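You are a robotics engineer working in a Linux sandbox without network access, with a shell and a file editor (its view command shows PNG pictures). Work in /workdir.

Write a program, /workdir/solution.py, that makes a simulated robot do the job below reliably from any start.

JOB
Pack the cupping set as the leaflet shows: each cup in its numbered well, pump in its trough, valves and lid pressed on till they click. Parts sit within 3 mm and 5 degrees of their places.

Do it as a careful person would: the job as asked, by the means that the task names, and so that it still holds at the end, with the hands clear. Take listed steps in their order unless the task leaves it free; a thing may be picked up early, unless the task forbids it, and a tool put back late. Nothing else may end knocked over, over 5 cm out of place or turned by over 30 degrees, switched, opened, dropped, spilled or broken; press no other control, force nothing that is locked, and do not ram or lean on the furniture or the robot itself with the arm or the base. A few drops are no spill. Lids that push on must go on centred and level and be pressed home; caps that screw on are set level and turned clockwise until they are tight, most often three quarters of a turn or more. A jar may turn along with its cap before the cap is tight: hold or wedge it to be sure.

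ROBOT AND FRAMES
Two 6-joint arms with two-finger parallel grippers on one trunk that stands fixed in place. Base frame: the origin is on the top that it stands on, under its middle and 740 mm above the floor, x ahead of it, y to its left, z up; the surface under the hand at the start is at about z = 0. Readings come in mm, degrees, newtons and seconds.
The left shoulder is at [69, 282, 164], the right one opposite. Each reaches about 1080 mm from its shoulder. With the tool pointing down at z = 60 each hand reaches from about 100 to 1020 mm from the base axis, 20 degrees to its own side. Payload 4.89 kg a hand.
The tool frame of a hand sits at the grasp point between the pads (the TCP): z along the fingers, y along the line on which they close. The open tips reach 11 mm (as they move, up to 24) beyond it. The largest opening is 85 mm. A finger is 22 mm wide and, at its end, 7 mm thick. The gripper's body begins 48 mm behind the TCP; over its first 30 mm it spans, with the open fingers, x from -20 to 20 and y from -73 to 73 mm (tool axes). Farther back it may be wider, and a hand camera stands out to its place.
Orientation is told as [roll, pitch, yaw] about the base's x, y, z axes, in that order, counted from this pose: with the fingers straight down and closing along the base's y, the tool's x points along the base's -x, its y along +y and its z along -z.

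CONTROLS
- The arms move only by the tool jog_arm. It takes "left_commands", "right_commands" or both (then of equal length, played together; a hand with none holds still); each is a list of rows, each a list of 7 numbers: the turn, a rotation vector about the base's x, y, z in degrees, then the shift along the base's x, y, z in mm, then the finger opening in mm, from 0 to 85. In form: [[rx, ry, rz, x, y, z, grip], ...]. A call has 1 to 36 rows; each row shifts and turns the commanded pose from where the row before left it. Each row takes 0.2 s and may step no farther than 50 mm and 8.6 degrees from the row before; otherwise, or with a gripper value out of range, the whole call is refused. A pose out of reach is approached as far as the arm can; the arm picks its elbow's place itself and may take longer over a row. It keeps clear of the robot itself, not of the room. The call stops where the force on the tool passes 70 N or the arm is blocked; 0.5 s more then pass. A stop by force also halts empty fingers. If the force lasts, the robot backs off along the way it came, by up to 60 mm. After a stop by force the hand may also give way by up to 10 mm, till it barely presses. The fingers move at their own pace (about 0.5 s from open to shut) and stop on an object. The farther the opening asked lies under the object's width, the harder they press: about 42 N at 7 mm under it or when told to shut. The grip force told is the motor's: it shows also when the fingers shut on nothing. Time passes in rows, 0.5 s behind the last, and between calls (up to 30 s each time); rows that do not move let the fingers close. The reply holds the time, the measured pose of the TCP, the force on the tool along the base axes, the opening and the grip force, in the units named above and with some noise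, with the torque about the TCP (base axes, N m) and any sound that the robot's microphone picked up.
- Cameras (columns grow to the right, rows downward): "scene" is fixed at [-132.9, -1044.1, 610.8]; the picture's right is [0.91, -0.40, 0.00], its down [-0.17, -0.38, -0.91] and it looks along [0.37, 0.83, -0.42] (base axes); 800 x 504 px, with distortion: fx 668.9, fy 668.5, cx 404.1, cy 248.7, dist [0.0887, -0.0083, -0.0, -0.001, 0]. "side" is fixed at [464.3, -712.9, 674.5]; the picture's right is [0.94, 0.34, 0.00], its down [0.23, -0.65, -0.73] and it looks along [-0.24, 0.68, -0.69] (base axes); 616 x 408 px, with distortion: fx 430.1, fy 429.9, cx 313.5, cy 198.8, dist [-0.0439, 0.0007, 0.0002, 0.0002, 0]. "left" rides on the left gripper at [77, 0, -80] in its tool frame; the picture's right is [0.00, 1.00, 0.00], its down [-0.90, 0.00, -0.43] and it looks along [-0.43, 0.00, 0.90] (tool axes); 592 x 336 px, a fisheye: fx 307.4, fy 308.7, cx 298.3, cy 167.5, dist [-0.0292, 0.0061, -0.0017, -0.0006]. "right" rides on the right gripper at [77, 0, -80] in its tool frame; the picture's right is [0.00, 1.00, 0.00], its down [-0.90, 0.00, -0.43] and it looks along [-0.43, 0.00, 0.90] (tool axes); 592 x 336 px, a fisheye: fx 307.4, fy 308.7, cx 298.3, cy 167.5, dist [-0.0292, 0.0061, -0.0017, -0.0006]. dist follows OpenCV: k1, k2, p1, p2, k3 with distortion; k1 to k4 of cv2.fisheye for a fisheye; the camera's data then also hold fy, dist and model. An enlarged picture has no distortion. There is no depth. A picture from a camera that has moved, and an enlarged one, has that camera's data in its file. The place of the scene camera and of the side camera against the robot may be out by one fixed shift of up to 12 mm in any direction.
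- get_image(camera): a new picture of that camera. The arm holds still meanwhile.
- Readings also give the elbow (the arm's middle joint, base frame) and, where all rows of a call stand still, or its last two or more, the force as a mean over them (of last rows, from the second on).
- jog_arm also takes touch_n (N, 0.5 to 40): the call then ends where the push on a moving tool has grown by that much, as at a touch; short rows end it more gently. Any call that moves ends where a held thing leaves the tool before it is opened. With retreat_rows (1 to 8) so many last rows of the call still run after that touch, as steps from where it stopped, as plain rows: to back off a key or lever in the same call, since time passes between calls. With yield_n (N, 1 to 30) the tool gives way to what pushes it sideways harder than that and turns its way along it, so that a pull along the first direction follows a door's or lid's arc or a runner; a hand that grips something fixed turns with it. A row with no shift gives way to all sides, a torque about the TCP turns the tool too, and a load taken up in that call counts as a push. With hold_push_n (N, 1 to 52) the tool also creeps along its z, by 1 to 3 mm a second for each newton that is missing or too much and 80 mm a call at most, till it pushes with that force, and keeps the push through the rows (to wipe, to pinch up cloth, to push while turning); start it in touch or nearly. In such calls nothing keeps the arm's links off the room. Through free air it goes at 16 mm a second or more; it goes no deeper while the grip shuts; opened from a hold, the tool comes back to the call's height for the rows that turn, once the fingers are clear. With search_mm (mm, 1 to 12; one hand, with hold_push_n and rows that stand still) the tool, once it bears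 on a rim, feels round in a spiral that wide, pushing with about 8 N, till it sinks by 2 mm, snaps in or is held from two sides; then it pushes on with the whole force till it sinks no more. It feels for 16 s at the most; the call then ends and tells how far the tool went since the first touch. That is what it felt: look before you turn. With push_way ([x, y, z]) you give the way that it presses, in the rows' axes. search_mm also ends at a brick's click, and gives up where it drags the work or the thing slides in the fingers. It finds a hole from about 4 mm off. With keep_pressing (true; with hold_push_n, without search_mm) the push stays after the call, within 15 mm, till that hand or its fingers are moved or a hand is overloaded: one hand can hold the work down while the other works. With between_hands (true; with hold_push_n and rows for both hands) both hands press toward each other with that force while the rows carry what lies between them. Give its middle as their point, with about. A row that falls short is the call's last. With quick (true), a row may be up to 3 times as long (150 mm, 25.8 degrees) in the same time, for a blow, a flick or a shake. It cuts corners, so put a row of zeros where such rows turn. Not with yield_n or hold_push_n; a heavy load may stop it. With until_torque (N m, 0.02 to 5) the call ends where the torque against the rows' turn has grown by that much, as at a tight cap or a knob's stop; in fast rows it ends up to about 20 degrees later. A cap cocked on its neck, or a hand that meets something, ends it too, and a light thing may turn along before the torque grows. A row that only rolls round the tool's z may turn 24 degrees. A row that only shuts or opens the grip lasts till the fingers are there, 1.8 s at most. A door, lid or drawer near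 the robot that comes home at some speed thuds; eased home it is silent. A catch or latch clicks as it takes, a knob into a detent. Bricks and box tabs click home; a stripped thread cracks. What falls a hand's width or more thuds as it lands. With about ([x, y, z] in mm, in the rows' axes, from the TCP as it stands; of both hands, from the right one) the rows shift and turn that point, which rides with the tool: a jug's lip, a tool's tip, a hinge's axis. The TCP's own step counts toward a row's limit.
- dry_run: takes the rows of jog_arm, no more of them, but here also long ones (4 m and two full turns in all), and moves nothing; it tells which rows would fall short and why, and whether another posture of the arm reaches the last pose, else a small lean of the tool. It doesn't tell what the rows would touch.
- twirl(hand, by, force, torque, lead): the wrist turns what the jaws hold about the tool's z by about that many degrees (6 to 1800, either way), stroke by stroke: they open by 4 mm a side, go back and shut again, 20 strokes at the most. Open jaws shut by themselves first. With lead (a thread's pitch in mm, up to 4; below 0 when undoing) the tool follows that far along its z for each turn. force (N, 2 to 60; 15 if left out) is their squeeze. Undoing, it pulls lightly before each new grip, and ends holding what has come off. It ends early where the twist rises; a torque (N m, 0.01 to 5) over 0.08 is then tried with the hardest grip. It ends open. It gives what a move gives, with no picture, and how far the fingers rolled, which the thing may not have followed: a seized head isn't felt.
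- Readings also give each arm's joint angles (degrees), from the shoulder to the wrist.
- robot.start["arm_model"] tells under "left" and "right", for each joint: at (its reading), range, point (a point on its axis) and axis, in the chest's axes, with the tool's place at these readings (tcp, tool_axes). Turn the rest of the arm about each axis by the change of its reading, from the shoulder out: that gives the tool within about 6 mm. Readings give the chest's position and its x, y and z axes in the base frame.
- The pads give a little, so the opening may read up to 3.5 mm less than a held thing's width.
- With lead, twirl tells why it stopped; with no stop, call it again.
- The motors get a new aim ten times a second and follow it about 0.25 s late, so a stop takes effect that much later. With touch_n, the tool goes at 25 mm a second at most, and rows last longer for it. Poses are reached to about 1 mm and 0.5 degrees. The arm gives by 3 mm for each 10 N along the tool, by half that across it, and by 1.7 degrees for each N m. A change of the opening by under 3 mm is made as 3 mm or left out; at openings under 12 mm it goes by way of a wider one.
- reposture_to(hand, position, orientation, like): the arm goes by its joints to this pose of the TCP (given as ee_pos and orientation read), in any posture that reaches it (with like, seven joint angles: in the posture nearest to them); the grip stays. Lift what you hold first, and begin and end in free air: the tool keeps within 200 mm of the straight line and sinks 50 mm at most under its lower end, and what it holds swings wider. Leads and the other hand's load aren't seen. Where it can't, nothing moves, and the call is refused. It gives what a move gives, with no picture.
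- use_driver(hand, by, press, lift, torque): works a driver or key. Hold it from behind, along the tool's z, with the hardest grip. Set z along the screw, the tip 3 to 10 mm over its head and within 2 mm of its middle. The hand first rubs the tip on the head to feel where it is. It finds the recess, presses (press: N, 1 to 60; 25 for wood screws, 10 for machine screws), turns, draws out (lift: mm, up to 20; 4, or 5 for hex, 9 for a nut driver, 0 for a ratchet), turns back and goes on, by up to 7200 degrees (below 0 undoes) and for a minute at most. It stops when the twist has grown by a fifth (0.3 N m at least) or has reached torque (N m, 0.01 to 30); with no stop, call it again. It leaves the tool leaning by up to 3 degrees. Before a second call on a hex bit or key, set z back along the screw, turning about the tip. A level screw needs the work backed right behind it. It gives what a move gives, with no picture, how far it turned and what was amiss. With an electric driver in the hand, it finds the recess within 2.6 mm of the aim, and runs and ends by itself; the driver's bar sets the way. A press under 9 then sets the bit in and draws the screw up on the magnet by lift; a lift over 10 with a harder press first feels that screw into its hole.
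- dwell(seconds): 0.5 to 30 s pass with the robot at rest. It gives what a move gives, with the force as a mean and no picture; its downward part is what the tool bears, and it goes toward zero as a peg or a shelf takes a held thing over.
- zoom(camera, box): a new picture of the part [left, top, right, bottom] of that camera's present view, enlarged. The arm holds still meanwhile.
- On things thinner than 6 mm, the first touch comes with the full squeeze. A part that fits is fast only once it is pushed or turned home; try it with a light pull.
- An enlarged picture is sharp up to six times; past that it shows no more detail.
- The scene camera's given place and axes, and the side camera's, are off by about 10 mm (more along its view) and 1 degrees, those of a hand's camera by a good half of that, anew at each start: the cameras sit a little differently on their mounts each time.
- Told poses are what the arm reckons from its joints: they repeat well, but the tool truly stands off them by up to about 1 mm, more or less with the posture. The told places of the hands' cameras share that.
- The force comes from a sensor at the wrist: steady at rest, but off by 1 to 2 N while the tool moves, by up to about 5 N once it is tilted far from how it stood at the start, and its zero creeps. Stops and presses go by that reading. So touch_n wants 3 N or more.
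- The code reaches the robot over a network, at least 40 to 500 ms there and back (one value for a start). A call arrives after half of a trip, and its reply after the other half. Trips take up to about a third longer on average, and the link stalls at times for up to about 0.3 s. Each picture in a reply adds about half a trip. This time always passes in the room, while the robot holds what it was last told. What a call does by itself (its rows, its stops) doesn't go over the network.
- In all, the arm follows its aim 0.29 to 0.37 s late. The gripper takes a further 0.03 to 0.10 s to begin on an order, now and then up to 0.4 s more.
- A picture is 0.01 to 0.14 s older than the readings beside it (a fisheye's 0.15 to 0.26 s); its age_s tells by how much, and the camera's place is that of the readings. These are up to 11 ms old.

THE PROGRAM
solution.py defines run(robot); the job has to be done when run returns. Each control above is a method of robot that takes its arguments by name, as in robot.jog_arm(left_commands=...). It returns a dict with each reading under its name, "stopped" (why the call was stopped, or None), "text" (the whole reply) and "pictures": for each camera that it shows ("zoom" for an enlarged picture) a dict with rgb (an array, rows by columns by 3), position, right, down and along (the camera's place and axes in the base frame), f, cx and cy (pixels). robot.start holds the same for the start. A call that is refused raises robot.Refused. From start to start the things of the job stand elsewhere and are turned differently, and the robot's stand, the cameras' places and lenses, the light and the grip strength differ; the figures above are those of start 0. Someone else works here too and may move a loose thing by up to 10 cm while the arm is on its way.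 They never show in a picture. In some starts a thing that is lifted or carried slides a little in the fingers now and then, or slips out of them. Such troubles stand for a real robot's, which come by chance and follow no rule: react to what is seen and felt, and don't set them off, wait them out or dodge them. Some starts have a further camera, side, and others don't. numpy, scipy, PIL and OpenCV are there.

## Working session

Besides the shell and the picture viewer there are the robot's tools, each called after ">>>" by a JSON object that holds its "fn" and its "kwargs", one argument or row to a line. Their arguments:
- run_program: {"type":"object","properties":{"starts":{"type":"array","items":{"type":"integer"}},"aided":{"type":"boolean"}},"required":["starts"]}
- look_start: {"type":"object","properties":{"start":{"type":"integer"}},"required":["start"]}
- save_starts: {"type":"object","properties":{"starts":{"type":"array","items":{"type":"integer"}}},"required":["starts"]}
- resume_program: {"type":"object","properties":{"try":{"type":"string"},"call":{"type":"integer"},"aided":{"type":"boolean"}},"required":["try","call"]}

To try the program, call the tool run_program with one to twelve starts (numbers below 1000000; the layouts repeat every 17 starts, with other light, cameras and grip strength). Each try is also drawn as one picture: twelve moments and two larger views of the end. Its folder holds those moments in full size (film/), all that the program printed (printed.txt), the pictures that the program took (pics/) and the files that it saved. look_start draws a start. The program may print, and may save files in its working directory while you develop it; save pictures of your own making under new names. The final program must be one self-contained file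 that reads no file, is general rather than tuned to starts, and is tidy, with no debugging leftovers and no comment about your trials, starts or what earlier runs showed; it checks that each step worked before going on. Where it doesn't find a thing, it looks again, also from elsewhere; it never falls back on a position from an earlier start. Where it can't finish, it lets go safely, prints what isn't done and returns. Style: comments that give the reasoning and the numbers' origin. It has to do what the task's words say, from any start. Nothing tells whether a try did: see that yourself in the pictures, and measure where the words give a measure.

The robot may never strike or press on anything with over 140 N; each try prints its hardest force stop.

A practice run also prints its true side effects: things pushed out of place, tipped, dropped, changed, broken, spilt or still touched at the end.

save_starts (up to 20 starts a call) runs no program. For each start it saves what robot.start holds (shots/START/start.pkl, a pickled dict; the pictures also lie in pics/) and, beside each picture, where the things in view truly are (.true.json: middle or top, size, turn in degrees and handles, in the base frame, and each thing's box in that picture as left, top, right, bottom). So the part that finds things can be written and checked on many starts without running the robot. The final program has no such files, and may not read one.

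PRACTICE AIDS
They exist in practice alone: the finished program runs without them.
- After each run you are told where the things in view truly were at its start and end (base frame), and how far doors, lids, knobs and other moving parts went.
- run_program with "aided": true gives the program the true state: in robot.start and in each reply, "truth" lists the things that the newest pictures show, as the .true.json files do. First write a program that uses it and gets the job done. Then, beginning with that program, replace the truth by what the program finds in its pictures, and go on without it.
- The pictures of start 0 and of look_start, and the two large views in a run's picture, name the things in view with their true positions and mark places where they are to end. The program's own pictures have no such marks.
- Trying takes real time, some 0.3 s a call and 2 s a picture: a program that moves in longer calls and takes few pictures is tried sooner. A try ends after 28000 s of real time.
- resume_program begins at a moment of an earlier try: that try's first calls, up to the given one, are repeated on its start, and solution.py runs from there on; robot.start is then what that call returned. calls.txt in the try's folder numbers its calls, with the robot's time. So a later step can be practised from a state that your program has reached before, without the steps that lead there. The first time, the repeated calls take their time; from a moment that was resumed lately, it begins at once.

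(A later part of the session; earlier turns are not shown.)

```bash
cd /workdir; python3 -c "
import pickle,json,numpy as np
from PIL import Image
for s in range(17):
    d=pickle.load(open(f'shots/{s}/start.pkl','rb'))
    print('=====',s,d['left_ee_pos'],d['right_ee_pos'],list(d['pictures']), d['pictures']['scene']['position'])
    seen={}
    for c in d['pictures']:
        t=json.load(open(f'shots/{s}/pics/000_{c}.true.json'))
        for th in t['things']:
            if 'size' not in th: print('   ??',th); continue
            seen[(th['name'],tuple(th['centre']))]=th
    nv=0
    for k,th in seen.items():
        if 'valve' in th['name']:
            nv+=1
            if nv>1 and th['tilt']==0 and th['foot_top_z']==[4,26]: continue
        if 'suction cup' in th['name'] and 'largest' not in th['name'] and th['tilt']==0 and th['foot_top_z']==[4,68]: continue
        print('  ',th['name'],th['centre'],th['size'],th['yaw'],th['tilt'],th['foot_top_z'])
" > /tmp/all.txt; cat /tmp/all.txt
```

```text
===== 0 [683.9, 325.7, 252.0] [550.3, -109.7, 273.2] ['scene', 'right', 'left', 'side'] [ -132.9 -1044.1   610.8]
   cupping case [282.0, 50.0, 17.0] [260.0, 160.0, 34.0] -27.0 0 [0.0, 34.0]
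   largest suction cup [387.0, -381.0, 36.0] [58.0, 56.0, 64.0] -107.0 0 [4.0, 68.0]
   hand suction pump [273.0, 325.0, 18.0] [164.0, 56.0, 28.0] 73.0 0 [4.0, 32.0]
   yellow valve [264.0, -165.0, 15.0] [15.0, 15.0, 22.0] 73.0 0 [4.0, 26.0]
   cupping case lid [421.0, 365.0, 62.0] [260.0, 160.0, 95.0] -92.0 0 [14.0, 109.0]
   cupping set leaflet [635.0, 40.0, 133.0] [420.0, 193.0, 265.0] -90.0 0 [0.0, 265.0]
   black cupping tray [319.0, -277.0, 6.0] [270.0, 300.0, 12.0] -107.0 0 [0.0, 12.0]
   black pump tray [367.0, 366.0, 7.0] [270.0, 300.0, 14.0] -92.0 0 [0.0, 14.0]
===== 1 [561.5, 441.3, 262.3] [653.4, -282.0, 262.3] ['scene', 'right', 'left', 'side'] [  367.2 -1141.6   589. ]
   cupping case [258.0, 98.0, 17.0] [260.0, 160.0, 34.0] -30.0 0 [0.0, 34.0]
   largest suction cup [380.0, -323.0, 36.0] [58.0, 56.0, 64.0] -103.0 0 [4.0, 68.0]
   hand suction pump [184.0, 371.0, 14.0] [164.0, 56.0, 28.0] -87.0 0 [0.0, 28.0]
   yellow valve [244.0, -115.0, 15.0] [15.0, 15.0, 22.0] 77.0 0 [4.0, 26.0]
   cupping case lid [421.0, 398.0, 62.0] [260.0, 160.0, 95.0] -91.0 0 [14.0, 109.0]
   black pump tray [366.0, 399.0, 7.0] [270.0, 300.0, 14.0] -91.0 0 [0.0, 14.0]
   cupping set leaflet [634.0, 98.0, 133.0] [420.0, 193.0, 265.0] -90.0 0 [0.0, 265.0]
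   black cupping tray [306.0, -224.0, 6.0] [270.0, 300.0, 12.0] -103.0 0 [0.0, 12.0]
===== 2 [522.3, 492.7, 254.3] [559.7, -38.4, 254.8] ['scene', 'right', 'left', 'side'] [  47.2 -698.4  361.1]
   cupping case [320.0, 130.0, 17.0] [260.0, 160.0, 34.0] 22.0 0 [0.0, 34.0]
   largest suction cup [412.0, -243.0, 36.0] [58.0, 56.0, 64.0] -92.0 0 [4.0, 68.0]
   hand suction pump [275.0, 465.0, 18.0] [164.0, 56.0, 28.0] 100.0 0 [4.0, 32.0]
   yellow valve [239.0, -64.0, 15.0] [15.0, 15.0, 22.0] 88.0 0 [4.0, 26.0]
   cupping case lid [410.0, 445.0, 62.0] [260.0, 160.0, 95.0] -90.0 0 [14.0, 109.0]
   cupping set leaflet [633.0, 155.0, 133.0] [420.0, 193.0, 265.0] -93.0 0 [0.0, 265.0]
   black pump tray [355.0, 445.0, 7.0] [270.0, 300.0, 14.0] -90.0 0 [0.0, 14.0]
   black cupping tray [320.0, -159.0, 6.0] [270.0, 300.0, 12.0] -92.0 0 [0.0, 12.0]
===== 3 [366.3, 525.0, 296.4] [472.4, 48.6, 268.3] ['scene', 'right', 'left', 'side'] [  21.3 -583.1  522. ]
   cupping case [333.0, 230.0, 17.0] [260.0, 160.0, 34.0] -176.0 0 [0.0, 34.0]
   largest suction cup [379.0, -177.0, 36.0] [58.0, 56.0, 64.0] -93.0 0 [4.0, 68.0]
   hand suction pump [268.0, 573.0, 18.0] [164.0, 56.0, 28.0] -105.0 0 [4.0, 32.0]
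   yellow valve [209.0, 5.0, 15.0] [15.0, 15.0, 22.0] 87.0 0 [4.0, 26.0]
   cupping case lid [441.0, 529.0, 59.0] [260.0, 160.0, 95.0] -88.0 5 [0.0, 118.0]
   black pump tray [355.0, 545.0, 7.0] [270.0, 300.0, 14.0] -90.0 0 [0.0, 14.0]
   cupping set leaflet [635.0, 240.0, 133.0] [420.0, 193.0, 265.0] -90.0 0 [0.0, 265.0]
   black cupping tray [288.0, -91.0, 6.0] [270.0, 300.0, 12.0] -93.0 0 [0.0, 12.0]
===== 4 [617.9, 247.5, 292.0] [546.2, -128.3, 272.5] ['scene', 'right', 'left', 'side'] [ 543.3 -779.   502.6]
   cupping case [267.0, 75.0, 17.0] [260.0, 160.0, 34.0] 173.0 0 [0.0, 34.0]
   largest suction cup [416.0, -375.0, 36.0] [58.0, 56.0, 64.0] -99.0 0 [4.0, 68.0]
   hand suction pump [245.0, 270.0, 18.0] [164.0, 56.0, 28.0] 93.0 0 [4.0, 32.0]
   yellow valve [264.0, -177.0, 15.0] [15.0, 15.0, 22.0] 81.0 0 [4.0, 26.0]
   cupping case lid [450.0, 313.0, 58.0] [260.0, 160.0, 95.0] -90.0 5 [0.0, 117.0]
   cupping set leaflet [635.0, 40.0, 133.0] [420.0, 193.0, 265.0] -90.0 0 [0.0, 265.0]
   black cupping tray [334.0, -281.0, 6.0] [270.0, 300.0, 12.0] -99.0 0 [0.0, 12.0]
   black pump tray [355.0, 345.0, 7.0] [270.0, 300.0, 14.0] -90.0 0 [0.0, 14.0]
===== 5 [617.3, 442.0, 276.2] [551.3, -105.5, 327.7] ['scene', 'right', 'left', 'side'] [   7.6 -770.7  436.3]
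   cupping case [322.0, 28.0, 17.0] [260.0, 160.0, 34.0] -8.0 0 [0.0, 34.0]
   largest suction cup [402.0, -350.0, 36.0] [58.0, 56.0, 64.0] -98.0 0 [4.0, 68.0]
   hand suction pump [271.0, 379.0, 18.0] [164.0, 56.0, 28.0] -77.0 0 [4.0, 32.0]
   yellow valve [246.0, -156.0, 15.0] [15.0, 15.0, 22.0] 82.0 0 [4.0, 26.0]
   cupping case lid [481.0, 428.0, 57.0] [260.0, 160.0, 95.0] 177.0 4 [0.0, 114.0]
   cupping set leaflet [635.0, 40.0, 133.0] [420.0, 193.0, 265.0] -90.0 0 [0.0, 265.0]
   black pump tray [363.0, 359.0, 7.0] [270.0, 300.0, 14.0] -94.0 0 [0.0, 14.0]
   black cupping tray [318.0, -258.0, 6.0] [270.0, 300.0, 12.0] -98.0 0 [0.0, 12.0]
===== 6 [675.4, 363.1, 259.8] [629.8, -179.9, 294.4] ['scene', 'right', 'left', 'side'] [  194.8 -1182.8   454.3]
   cupping case [339.0, 28.0, 17.0] [260.0, 160.0, 34.0] -19.0 0 [0.0, 34.0]
   largest suction cup [415.0, -350.0, 36.0] [58.0, 56.0, 64.0] -93.0 0 [4.0, 68.0]
   hand suction pump [257.0, 339.0, 18.0] [164.0, 56.0, 28.0] 84.0 0 [4.0, 32.0]
   yellow valve [245.0, -169.0, 15.0] [15.0, 15.0, 22.0] 87.0 0 [4.0, 26.0]
   cupping case lid [413.0, 314.0, 62.0] [260.0, 160.0, 95.0] -94.0 0 [14.0, 109.0]
   cupping set leaflet [637.0, 16.0, 133.0] [420.0, 193.0, 265.0] -88.0 0 [0.0, 265.0]
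   black pump tray [358.0, 318.0, 7.0] [270.0, 300.0, 14.0] -94.0 0 [0.0, 14.0]
   black cupping tray [325.0, -266.0, 6.0] [270.0, 300.0, 12.0] -93.0 0 [0.0, 12.0]
===== 7 [687.5, 371.5, 277.6] [591.3, -181.0, 262.4] ['scene', 'right', 'left', 'side'] [   8.4 -778.5  389.8]
   cupping case [349.0, 21.0, 17.0] [260.0, 160.0, 34.0] -18.0 0 [0.0, 34.0]
   largest suction cup [411.0, -355.0, 36.0] [58.0, 56.0, 64.0] -89.0 0 [4.0, 68.0]
   hand suction pump [255.0, 353.0, 18.0] [164.0, 56.0, 28.0] -113.0 0 [4.0, 32.0]
   yellow valve [228.0, -186.0, 15.0] [15.0, 15.0, 22.0] 91.0 0 [4.0, 26.0]
   cupping case lid [478.0, 378.0, 60.0] [260.0, 160.0, 95.0] 169.0 1 [10.0, 109.0]
   cupping set leaflet [628.0, -35.0, 133.0] [420.0, 193.0, 265.0] -89.0 0 [0.0, 265.0]
   black cupping tray [315.0, -276.0, 6.0] [270.0, 300.0, 12.0] -89.0 0 [0.0, 12.0]
   black pump tray [353.0, 355.0, 7.0] [270.0, 300.0, 14.0] -91.0 0 [0.0, 14.0]
===== 8 [534.5, 350.3, 286.5] [573.1, -209.3, 246.6] ['scene', 'right', 'left', 'side'] [  11.  -745.9  552.7]
   cupping case [363.0, 16.0, 17.0] [260.0, 160.0, 34.0] 163.0 0 [0.0, 34.0]
   largest suction cup [383.0, -380.0, 36.0] [58.0, 56.0, 64.0] -101.0 0 [4.0, 68.0]
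   hand suction pump [269.0, 336.0, 18.0] [164.0, 56.0, 28.0] 93.0 0 [4.0, 32.0]
   yellow valve [238.0, -178.0, 15.0] [15.0, 15.0, 22.0] 79.0 0 [4.0, 26.0]
   cupping case lid [466.0, 405.0, 60.0] [260.0, 160.0, 95.0] 15.0 1 [10.0, 110.0]
   cupping set leaflet [639.0, 41.0, 133.0] [420.0, 193.0, 265.0] -90.0 0 [0.0, 265.0]
   black pump tray [354.0, 362.0, 7.0] [270.0, 300.0, 14.0] -88.0 0 [0.0, 14.0]
   black cupping tray [305.0, -284.0, 6.0] [270.0, 300.0, 12.0] -101.0 0 [0.0, 12.0]
===== 9 [650.9, 311.8, 308.4] [543.1, -142.6, 341.8] ['scene', 'right', 'left', 'side'] [ 216.4 -859.7  369.5]
   cupping case [281.0, 38.0, 17.0] [260.0, 160.0, 34.0] 20.0 0 [0.0, 34.0]
   largest suction cup [402.0, -397.0, 36.0] [58.0, 56.0, 64.0] -106.0 0 [4.0, 68.0]
   hand suction pump [279.0, 344.0, 18.0] [164.0, 56.0, 28.0] -93.0 0 [4.0, 32.0]
   yellow valve [275.0, -183.0, 15.0] [15.0, 15.0, 22.0] 74.0 0 [4.0, 26.0]
   cupping case lid [419.0, 332.0, 62.0] [260.0, 160.0, 95.0] -93.0 0 [14.0, 109.0]
   cupping set leaflet [634.0, 0.0, 133.0] [420.0, 193.0, 265.0] -90.0 0 [0.0, 265.0]
   black pump tray [364.0, 335.0, 7.0] [270.0, 300.0, 14.0] -93.0 0 [0.0, 14.0]
   black cupping tray [332.0, -294.0, 6.0] [270.0, 300.0, 12.0] -106.0 0 [0.0, 12.0]
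===== 10 [535.8, 166.5, 284.6] [355.8, -856.3, 254.4] ['scene', 'right', 'left', 'side'] [-79.8  -2.5 824.1]
   ?? {'name': 'yellow t-shirt', 'centre': [293.0, -671.0, 32.0], 'corners': [[192.0, -620.0, 4.0], [341.0, -788.0, 8.0], [393.0, -705.0, 2.0], [223.0, -571.0, 4.0]], 'top_z': 111.0, 'own_corners': [[214.0, -675.0, 1.0], [286.0, -667.0, 1.0], [343.0, -769.0, 1.0], [238.0, -594.0, 1.0]], 'lies_open': 0.2, 'neck': [377.0, -693.0, 5.0], 'box': [668, 231, 759, 315]}
   ?? {'name': 'yellow t-shirt', 'centre': [293.0, -671.0, 32.0], 'corners': [[192.0, -620.0, 4.0], [341.0, -788.0, 8.0], [393.0, -705.0, 2.0], [223.0, -571.0, 4.0]], 'top_z': 111.0, 'own_corners': [[214.0, -675.0, 1.0], [286.0, -667.0, 1.0], [343.0, -769.0, 1.0], [238.0, -594.0, 1.0]], 'lies_open': 0.2, 'neck': [377.0, -693.0, 5.0], 'box': [352, -53, 554, 143]}
   ?? {'name': 'yellow t-shirt', 'centre': [293.0, -671.0, 32.0], 'corners': [[192.0, -620.0, 4.0], [341.0, -788.0, 8.0], [393.0, -705.0, 2.0], [223.0, -571.0, 4.0]], 'top_z': 111.0, 'own_corners': [[214.0, -675.0, 1.0], [286.0, -667.0, 1.0], [343.0, -769.0, 1.0], [238.0, -594.0, 1.0]], 'lies_open': 0.2, 'neck': [377.0, -693.0, 5.0]}
   ?? {'name': 'yellow t-shirt', 'centre': [293.0, -671.0, 32.0], 'corners': [[192.0, -620.0, 4.0], [341.0, -788.0, 8.0], [393.0, -705.0, 2.0], [223.0, -571.0, 4.0]], 'top_z': 111.0, 'own_corners': [[214.0, -675.0, 1.0], [286.0, -667.0, 1.0], [343.0, -769.0, 1.0], [238.0, -594.0, 1.0]], 'lies_open': 0.2, 'neck': [377.0, -693.0, 5.0]}
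   cupping case [309.0, -52.0, 17.0] [260.0, 160.0, 34.0] 21.0 0 [0.0, 34.0]
   largest suction cup [424.0, -471.0, 36.0] [58.0, 56.0, 64.0] -94.0 0 [4.0, 68.0]
   hand suction pump [264.0, 237.0, 18.0] [164.0, 56.0, 28.0] 96.0 0 [4.0, 32.0]
   yellow valve [255.0, -287.0, 15.0] [15.0, 15.0, 22.0] 86.0 0 [4.0, 26.0]
   cupping case lid [461.0, 336.0, 57.0] [260.0, 160.0, 95.0] -9.0 4 [0.0, 114.0]
   cupping set leaflet [626.0, -42.0, 133.0] [420.0, 193.0, 265.0] -88.0 0 [0.0, 265.0]
   black pump tray [352.0, 264.0, 7.0] [270.0, 300.0, 14.0] -92.0 0 [0.0, 14.0]
===== 11 [505.8, 317.8, 309.8] [543.9, -139.9, 323.9] ['scene', 'right', 'left', 'side'] [ 617.7 -771.3  463.9]
   cupping case [369.0, 28.0, 17.0] [260.0, 160.0, 34.0] -1.0 0 [0.0, 34.0]
   largest suction cup [385.0, -371.0, 36.0] [58.0, 56.0, 64.0] -94.0 0 [4.0, 68.0]
   hand suction pump [263.0, 330.0, 18.0] [164.0, 56.0, 28.0] -95.0 0 [4.0, 32.0]
   yellow valve [216.0, -187.0, 15.0] [15.0, 15.0, 22.0] 86.0 0 [4.0, 26.0]
   cupping case lid [514.0, 386.0, 60.0] [260.0, 160.0, 95.0] -171.0 5 [2.0, 119.0]
   cupping set leaflet [627.0, 1.0, 133.0] [420.0, 193.0, 265.0] -86.0 0 [0.0, 265.0]
   black pump tray [371.0, 369.0, 7.0] [270.0, 300.0, 14.0] -90.0 0 [0.0, 14.0]
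   black cupping tray [295.0, -285.0, 6.0] [270.0, 300.0, 12.0] -94.0 0 [0.0, 12.0]
===== 12 [649.0, 91.4, 254.9] [494.7, -385.7, 297.8] ['scene', 'right', 'left', 'side'] [ 139.9 -890.8  479.8]
   cupping case [346.0, -58.0, 17.0] [260.0, 160.0, 34.0] -18.0 0 [0.0, 34.0]
   largest suction cup [406.0, -463.0, 36.0] [58.0, 56.0, 64.0] -90.0 0 [4.0, 68.0]
   hand suction pump [181.0, 249.0, 14.0] [164.0, 56.0, 28.0] -80.0 0 [0.0, 28.0]
   yellow valve [226.0, -291.0, 15.0] [15.0, 15.0, 22.0] 90.0 0 [4.0, 26.0]
   cupping case lid [506.0, 300.0, 59.0] [260.0, 160.0, 95.0] -166.0 5 [0.0, 119.0]
   cupping set leaflet [630.0, -149.0, 133.0] [420.0, 193.0, 265.0] -91.0 0 [0.0, 265.0]
   black cupping tray [311.0, -383.0, 6.0] [270.0, 300.0, 12.0] -90.0 0 [0.0, 12.0]
   black pump tray [371.0, 238.0, 7.0] [270.0, 300.0, 14.0] -89.0 0 [0.0, 14.0]
===== 13 [507.7, 239.3, 347.5] [534.0, -173.0, 257.1] ['scene', 'right', 'left', 'side'] [ 226.2 -822.6  400.2]
   cupping case [327.0, 29.0, 17.0] [260.0, 160.0, 34.0] -175.0 0 [0.0, 34.0]
   largest suction cup [384.0, -361.0, 36.0] [58.0, 56.0, 64.0] -100.0 0 [4.0, 68.0]
   hand suction pump [237.0, 314.0, 19.0] [164.0, 56.0, 28.0] -110.0 1 [4.0, 34.0]
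   yellow valve [236.0, -161.0, 15.0] [15.0, 15.0, 22.0] 80.0 0 [4.0, 26.0]
   cupping case lid [482.0, 417.0, 60.0] [260.0, 160.0, 95.0] -178.0 1 [11.0, 109.0]
   cupping set leaflet [639.0, 68.0, 133.0] [420.0, 193.0, 265.0] -88.0 0 [0.0, 265.0]
   black cupping tray [304.0, -266.0, 6.0] [270.0, 300.0, 12.0] -100.0 0 [0.0, 12.0]
   black pump tray [354.0, 368.0, 7.0] [270.0, 300.0, 14.0] -92.0 0 [0.0, 14.0]
===== 14 [547.7, 121.6, 322.5] [593.9, -395.7, 275.3] ['scene', 'right', 'left', 'side'] [ 206.2 -888.1  503.5]
   cupping case [247.0, -58.0, 17.0] [260.0, 160.0, 34.0] 96.0 0 [0.0, 34.0]
   largest suction cup [442.0, -446.0, 36.0] [58.0, 56.0, 64.0] -86.0 0 [4.0, 68.0]
   hand suction pump [270.0, 249.0, 18.0] [164.0, 56.0, 28.0] -90.0 0 [4.0, 32.0]
   yellow valve [251.0, -286.0, 15.0] [15.0, 15.0, 22.0] 94.0 0 [4.0, 26.0]
   cupping case lid [410.0, 245.0, 62.0] [260.0, 160.0, 95.0] -90.0 0 [14.0, 109.0]
   cupping set leaflet [630.0, -40.0, 133.0] [420.0, 193.0, 265.0] -90.0 0 [0.0, 265.0]
   black cupping tray [342.0, -372.0, 6.0] [270.0, 300.0, 12.0] -86.0 0 [0.0, 12.0]
   black pump tray [355.0, 245.0, 7.0] [270.0, 300.0, 14.0] -90.0 0 [0.0, 14.0]
===== 15 [547.2, 122.4, 308.9] [590.5, -364.7, 349.4] ['scene', 'right', 'left', 'side'] [ -69.9 -822.2  450. ]
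   cupping case [345.0, -36.0, 17.0] [260.0, 160.0, 34.0] 166.0 0 [0.0, 34.0]
   largest suction cup [416.0, -454.0, 36.0] [58.0, 56.0, 64.0] -99.0 0 [4.0, 68.0]
   hand suction pump [267.0, 236.0, 18.0] [164.0, 56.0, 28.0] -89.0 0 [4.0, 32.0]
   yellow valve [264.0, -257.0, 15.0] [15.0, 15.0, 22.0] 81.0 0 [4.0, 26.0]
   cupping case lid [467.0, 290.0, 60.0] [260.0, 160.0, 95.0] -161.0 1 [10.0, 109.0]
   cupping set leaflet [644.0, -145.0, 133.0] [420.0, 193.0, 265.0] -90.0 0 [0.0, 265.0]
   black pump tray [352.0, 233.0, 7.0] [270.0, 300.0, 14.0] -89.0 0 [0.0, 14.0]
   black cupping tray [334.0, -360.0, 6.0] [270.0, 300.0, 12.0] -99.0 0 [0.0, 12.0]
===== 16 [519.3, 210.9, 256.1] [500.7, -252.7, 348.8] ['scene', 'right', 'left', 'side'] [ -34.  -790.3  530.9]
   cupping case [298.0, 16.0, 17.0] [260.0, 160.0, 34.0] 20.0 0 [0.0, 34.0]
   largest suction cup [407.0, -395.0, 36.0] [58.0, 56.0, 64.0] -90.0 0 [4.0, 68.0]
   hand suction pump [220.0, 309.0, 18.0] [164.0, 56.0, 28.0] -84.0 0 [4.0, 32.0]
   yellow valve [227.0, -224.0, 15.0] [15.0, 15.0, 22.0] 90.0 0 [4.0, 26.0]
   cupping case lid [359.0, 321.0, 62.0] [260.0, 160.0, 95.0] -84.0 0 [14.0, 109.0]
   cupping set leaflet [588.0, -3.0, 133.0] [420.0, 193.0, 265.0] -89.0 0 [0.0, 265.0]
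   black pump tray [304.0, 315.0, 7.0] [270.0, 300.0, 14.0] -84.0 0 [0.0, 14.0]
   black cupping tray [312.0, -315.0, 6.0] [270.0, 300.0, 12.0] -90.0 0 [0.0, 12.0]
```

View /workdir/view/scenes0.png

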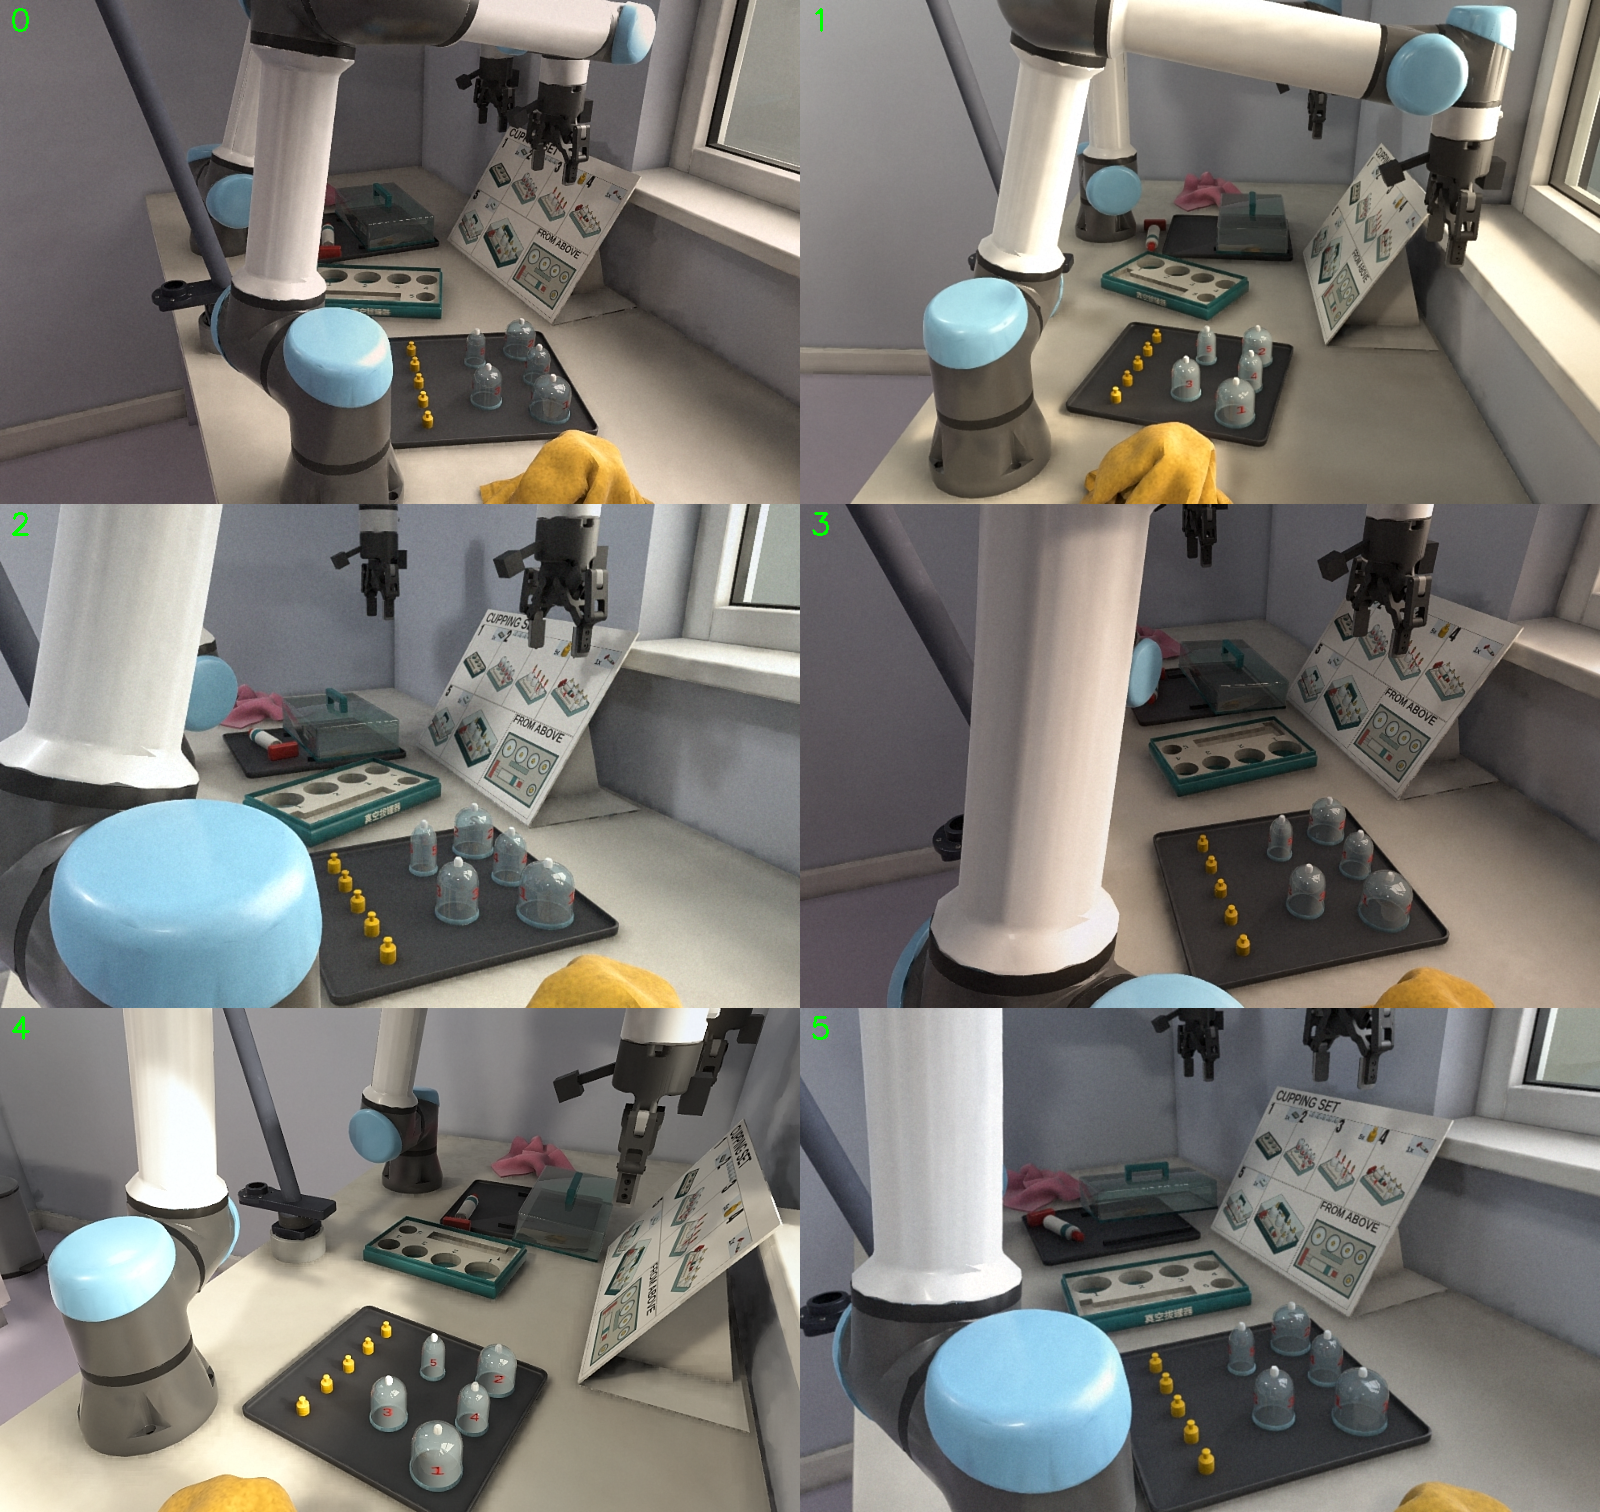

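View /workdir/view/scenes1.png

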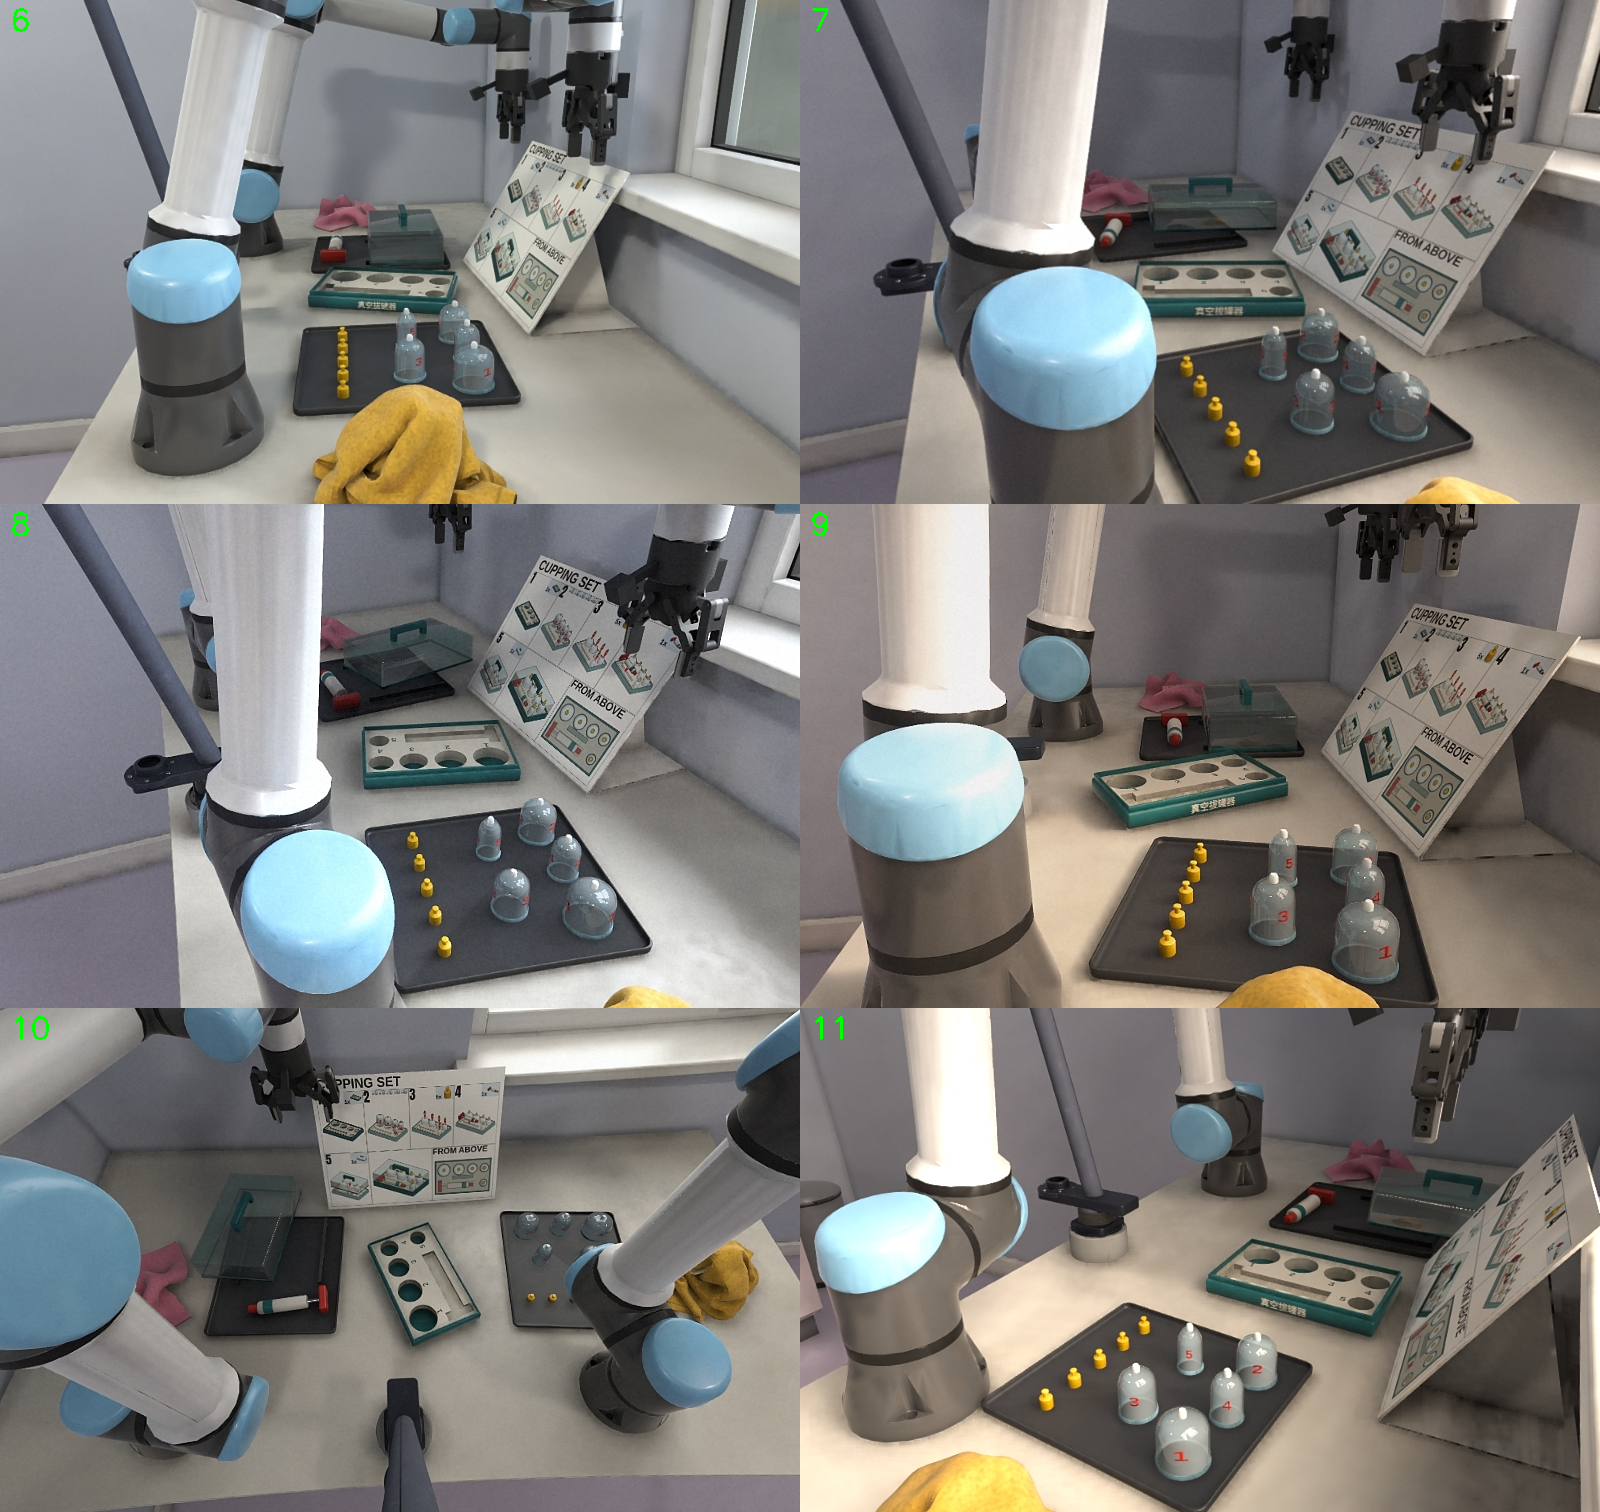

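View /workdir/view/scenes2.png

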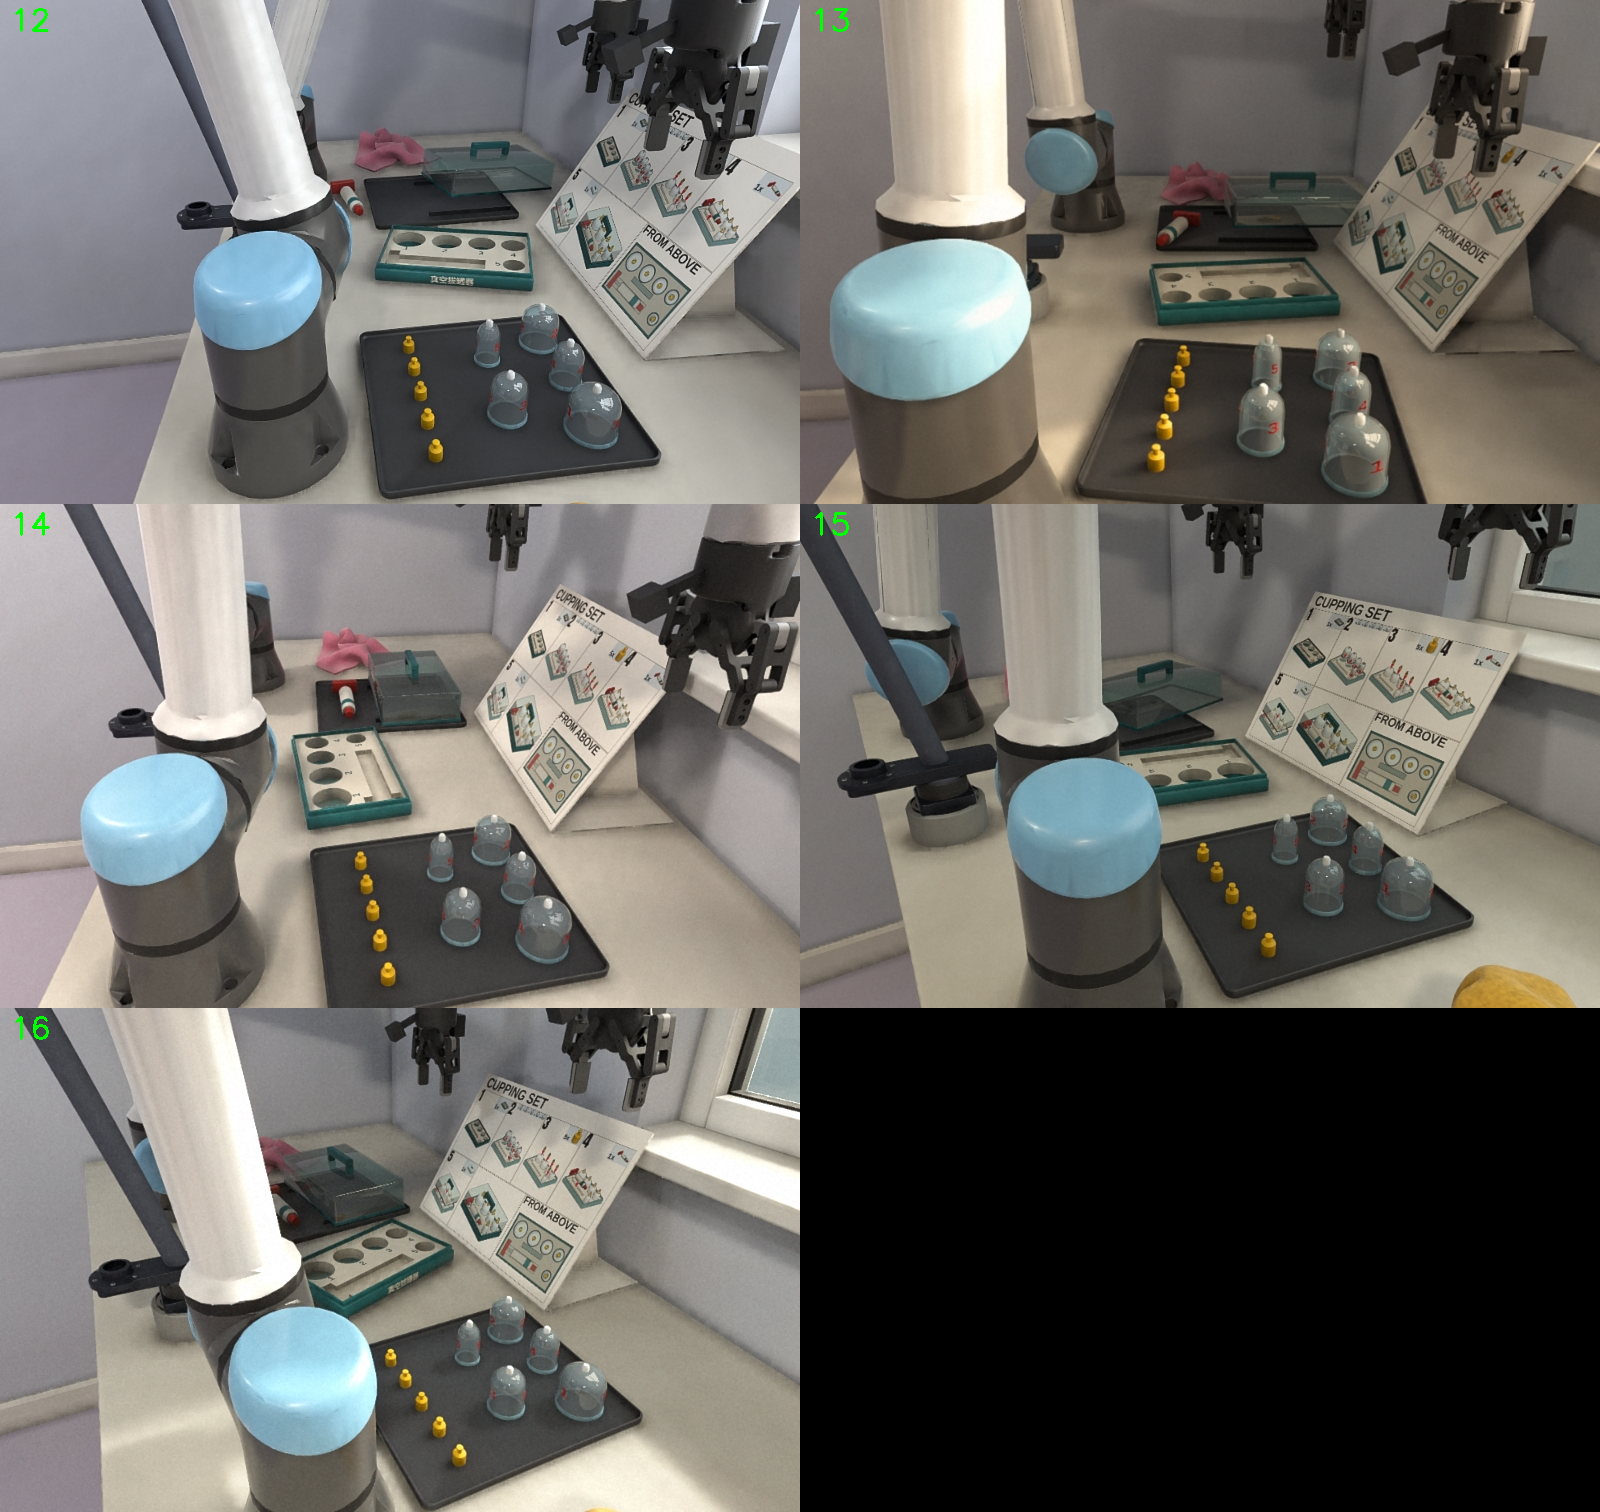

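```bash
cd /workdir; cat > solution.py <<'EOF'
import numpy as np, pickle
from scipy.spatial.transform import Rotation as Rot
def run(robot):
    st=robot.start
    print({k:(type(v)) for k,v in st.items()})
    print(st.get('truth'))
    r=robot.zoom(camera='scene',box=[305,50,515,215])
    print(r['text']); print({k:(v if k!='rgb' else v.shape) for k,v in r['pictures']['zoom'].items()})
    r=robot.zoom(camera='scene',box=[310,75,410,145])
    r=robot.zoom(camera='scene',box=[405,75,505,145])
    r=robot.zoom(camera='scene',box=[320,135,430,205])
    r=robot.zoom(camera='scene',box=[420,135,510,205])
    r=robot.zoom(camera='scene',box=[355,205,495,345])
    r=robot.zoom(camera='scene',box=[185,155,355,335])
    r=robot.jog_arm(left_commands=[[0,0,0,-40,0,10,85]]*5)
    print(r['text']); print(r.keys(), r['pictures'].keys())
    r=robot.get_image(camera='left')
    print(r['text']); print(r.keys(), r['pictures'].keys())
    r=robot.zoom(camera='left',box=[200,50,400,250])
    print(r['text']); print({k:(v if k!='rgb' else v.shape) for k,v in r['pictures']['zoom'].items()})
    r=robot.zoom(camera='left',box=[0,0,592,336])
    print(r['text']); print({k:(v if k!='rgb' else v.shape) for k,v in r['pictures']['zoom'].items()})
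    r=robot.dry_run(left_commands=[[0,0,0,-400,0,10,85]])
    print(r)
    print([a for a in dir(robot)])
EOF
```

```text
(no output)
```

>>> {"fn": "run_program", "kwargs": {
  "starts": [10],
  "aided": true
}}

```text
start 10: the program ran to its end; ended at 8 s after 12 calls; force stops 0; side effects: none; picture: runs/002_start10/film.png
truly, at the start (base frame, mm): cupping case middle [309.0, -52.0, 17.0], turned 21.0 degrees; largest suction cup middle [424.0, -471.0, 36.0], turned -94.0 degrees; large suction cup middle [434.0, -311.0, 36.0], turned -94.0 degrees; middle suction cup middle [341.0, -430.0, 36.0], turned -94.0 degrees; small suction cup middle [434.0, -391.0, 36.0], turned -94.0 degrees; smallest suction cup middle [353.0, -331.0, 36.0], turned -94.0 degrees; hand suction pump middle [264.0, 237.0, 18.0], turned 96.0 degrees; yellow valve middle [255.0, -287.0, 15.0], turned 86.0 degrees; yellow valve middle [252.0, -333.0, 15.0], turned 86.0 degrees; yellow valve middle [249.0, -379.0, 15.0], turned 86.0 degrees; yellow valve middle [246.0, -425.0, 15.0], turned 86.0 degrees; yellow valve middle [243.0, -471.0, 15.0], turned 86.0 degrees; cupping case lid middle [461.0, 336.0, 57.0], turned -9.0 degrees; yellow t-shirt middle [293.0, -671.0, 32.0], its own corners (two of the hem, then the upper outer ends) [[214.0, -675.0, 1.0], [286.0, -667.0, 1.0], [343.0, -769.0, 1.0], [238.0, -594.0, 1.0]], the middle of its top edge [377.0, -693.0, 5.0], 20% lying open; cupping set leaflet middle [626.0, -42.0, 133.0], turned -88.0 degrees; black pump tray middle [352.0, 264.0, 7.0], turned -92.0 degrees
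truly, at the end (base frame, mm): cupping case middle [309.0, -52.0, 17.0], turned 21.0 degrees; largest suction cup middle [424.0, -471.0, 36.0], turned -94.0 degrees; large suction cup middle [434.0, -311.0, 36.0], turned -94.0 degrees; middle suction cup middle [341.0, -430.0, 36.0], turned -94.0 degrees; small suction cup middle [434.0, -391.0, 36.0], turned -94.0 degrees; smallest suction cup middle [353.0, -331.0, 36.0], turned -94.0 degrees; hand suction pump middle [264.0, 237.0, 18.0], turned 96.0 degrees; yellow valve middle [255.0, -287.0, 15.0], turned 86.0 degrees; yellow valve middle [252.0, -333.0, 15.0], turned 86.0 degrees; yellow valve middle [249.0, -379.0, 15.0], turned 86.0 degrees; yellow valve middle [246.0, -425.0, 15.0], turned 86.0 degrees; yellow valve middle [243.0, -471.0, 15.0], turned 86.0 degrees; cupping case lid middle [461.0, 336.0, 57.0], turned -9.0 degrees; yellow t-shirt middle [293.0, -671.0, 32.0], its own corners (two of the hem, then the upper outer ends) [[214.0, -675.0, 1.0], [286.0, -667.0, 1.0], [343.0, -769.0, 1.0], [238.0, -594.0, 1.0]], the middle of its top edge [377.0, -693.0, 5.0], 20% lying open; black pump tray middle [352.0, 264.0, 7.0], turned -92.0 degrees; cupping set leaflet middle [626.0, -42.0, 133.0], turned -88.0 degrees
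middle suction cup', 'centre': [341.0, -430.0, 36.0], 'size': [46.0, 44.0, 64.0], 'yaw': -94.0, 'tilt': 0, 'foot_top_z': [4.0, 68.0]}, {'name': 'small suction cup', 'centre': [434.0, -391.0, 36.0], 'size': [40.0, 38.0, 64.0], 'yaw': -94.0, 'tilt': 0, 'foot_top_z': [4.0, 68.0]}, {'name': 'smallest suction cup', 'centre': [353.0, -331.0, 36.0], 'size': [34.0, 32.0, 64.0], 'yaw': -94.0, 'tilt': 0, 'foot_top_z': [4.0, 68.0]}, {'name': 'hand suction pump', 'centre': [264.0, 237.0, 18.0], 'size': [164.0, 56.0, 28.0], 'yaw': 96.0, 'tilt': 0, 'foot_top_z': [4.0, 32.0]}, {'name': 'yellow valve', 'centre': [255.0, -287.0, 15.0], 'size': [15.0, 15.0, 22.0], 'yaw': 86.0, 'tilt': 0, 'foot_top_z': [4.0, 26.0]}, {'name': 'yellow valve', 'centre': [252.0, -333.0, 15.0], 'size': [15.0, 15.0, 22.0], 'yaw': 86.0, 'tilt': 0, 'foot_top_z': [4.0, 26.0]}, {'name': 'yellow valve', 'centre': [249.0, -379.0, 15.0], 'size': [15.0, 15.0, 22.0], 'yaw': 86.0, 'tilt': 0, 'foot_top_z': [4.0, 26.0]}, {'name': 'yellow valve', 'centre': [246.0, -425.0, 15.0], 'size': [15.0, 15.0, 22.0], 'yaw': 86.0, 'tilt': 0, 'foot_top_z': [4.0, 26.0]}, {'name': 'yellow valve', 'centre': [243.0, -471.0, 15.0], 'size': [15.0, 15.0, 22.0], 'yaw': 86.0, 'tilt': 0, 'foot_top_z': [4.0, 26.0]}, {'name': 'cupping case lid', 'centre': [461.0, 336.0, 57.0], 'size': [260.0, 160.0, 95.0], 'yaw': -9.0, 'tilt': 4, 'foot_top_z': [0.0, 114.0]}, {'name': 'yellow t-shirt', 'centre': [293.0, -671.0, 32.0], 'corners': [[192.0, -620.0, 4.0], [341.0, -788.0, 8.0], [393.0, -705.0, 2.0], [223.0, -571.0, 4.0]], 'top_z': 111.0, 'own_corners': [[214.0, -675.0, 1.0], [286.0, -667.0, 1.0], [343.0, -769.0, 1.0], [238.0, -594.0, 1.0]], 'lies_open': 0.2, 'neck': [377.0, -693.0, 5.0]}, {'name': 'black pump tray', 'centre': [352.0, 264.0, 7.0], 'size':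 [270.0, 300.0, 14.0], 'yaw': -92.0, 'tilt': 0, 'foot_top_z': [0.0, 14.0]}, {'name': 'cupping set leaflet', 'centre': [626.0, -42.0, 133.0], 'size': [420.0, 193.0, 265.0], 'yaw': -88.0, 'tilt': 0, 'foot_top_z': [0.0, 265.0]}], 'pictures': {}}
['Refused', '__class__', '__delattr__', '__dict__', '__dir__', '__doc__', '__eq__', '__firstlineno__', '__format__', '__ge__', '__getattr__', '__getattribute__', '__getstate__', '__gt__', '__hash__', '__init__', '__init_subclass__', '__le__', '__lt__', '__module__', '__ne__', '__new__', '__reduce__', '__reduce_ex__', '__repr__', '__setattr__', '__sizeof__', '__static_attributes__', '__str__', '__subclasshook__', '__weakref__', '_answer', '_n', 'start']
```

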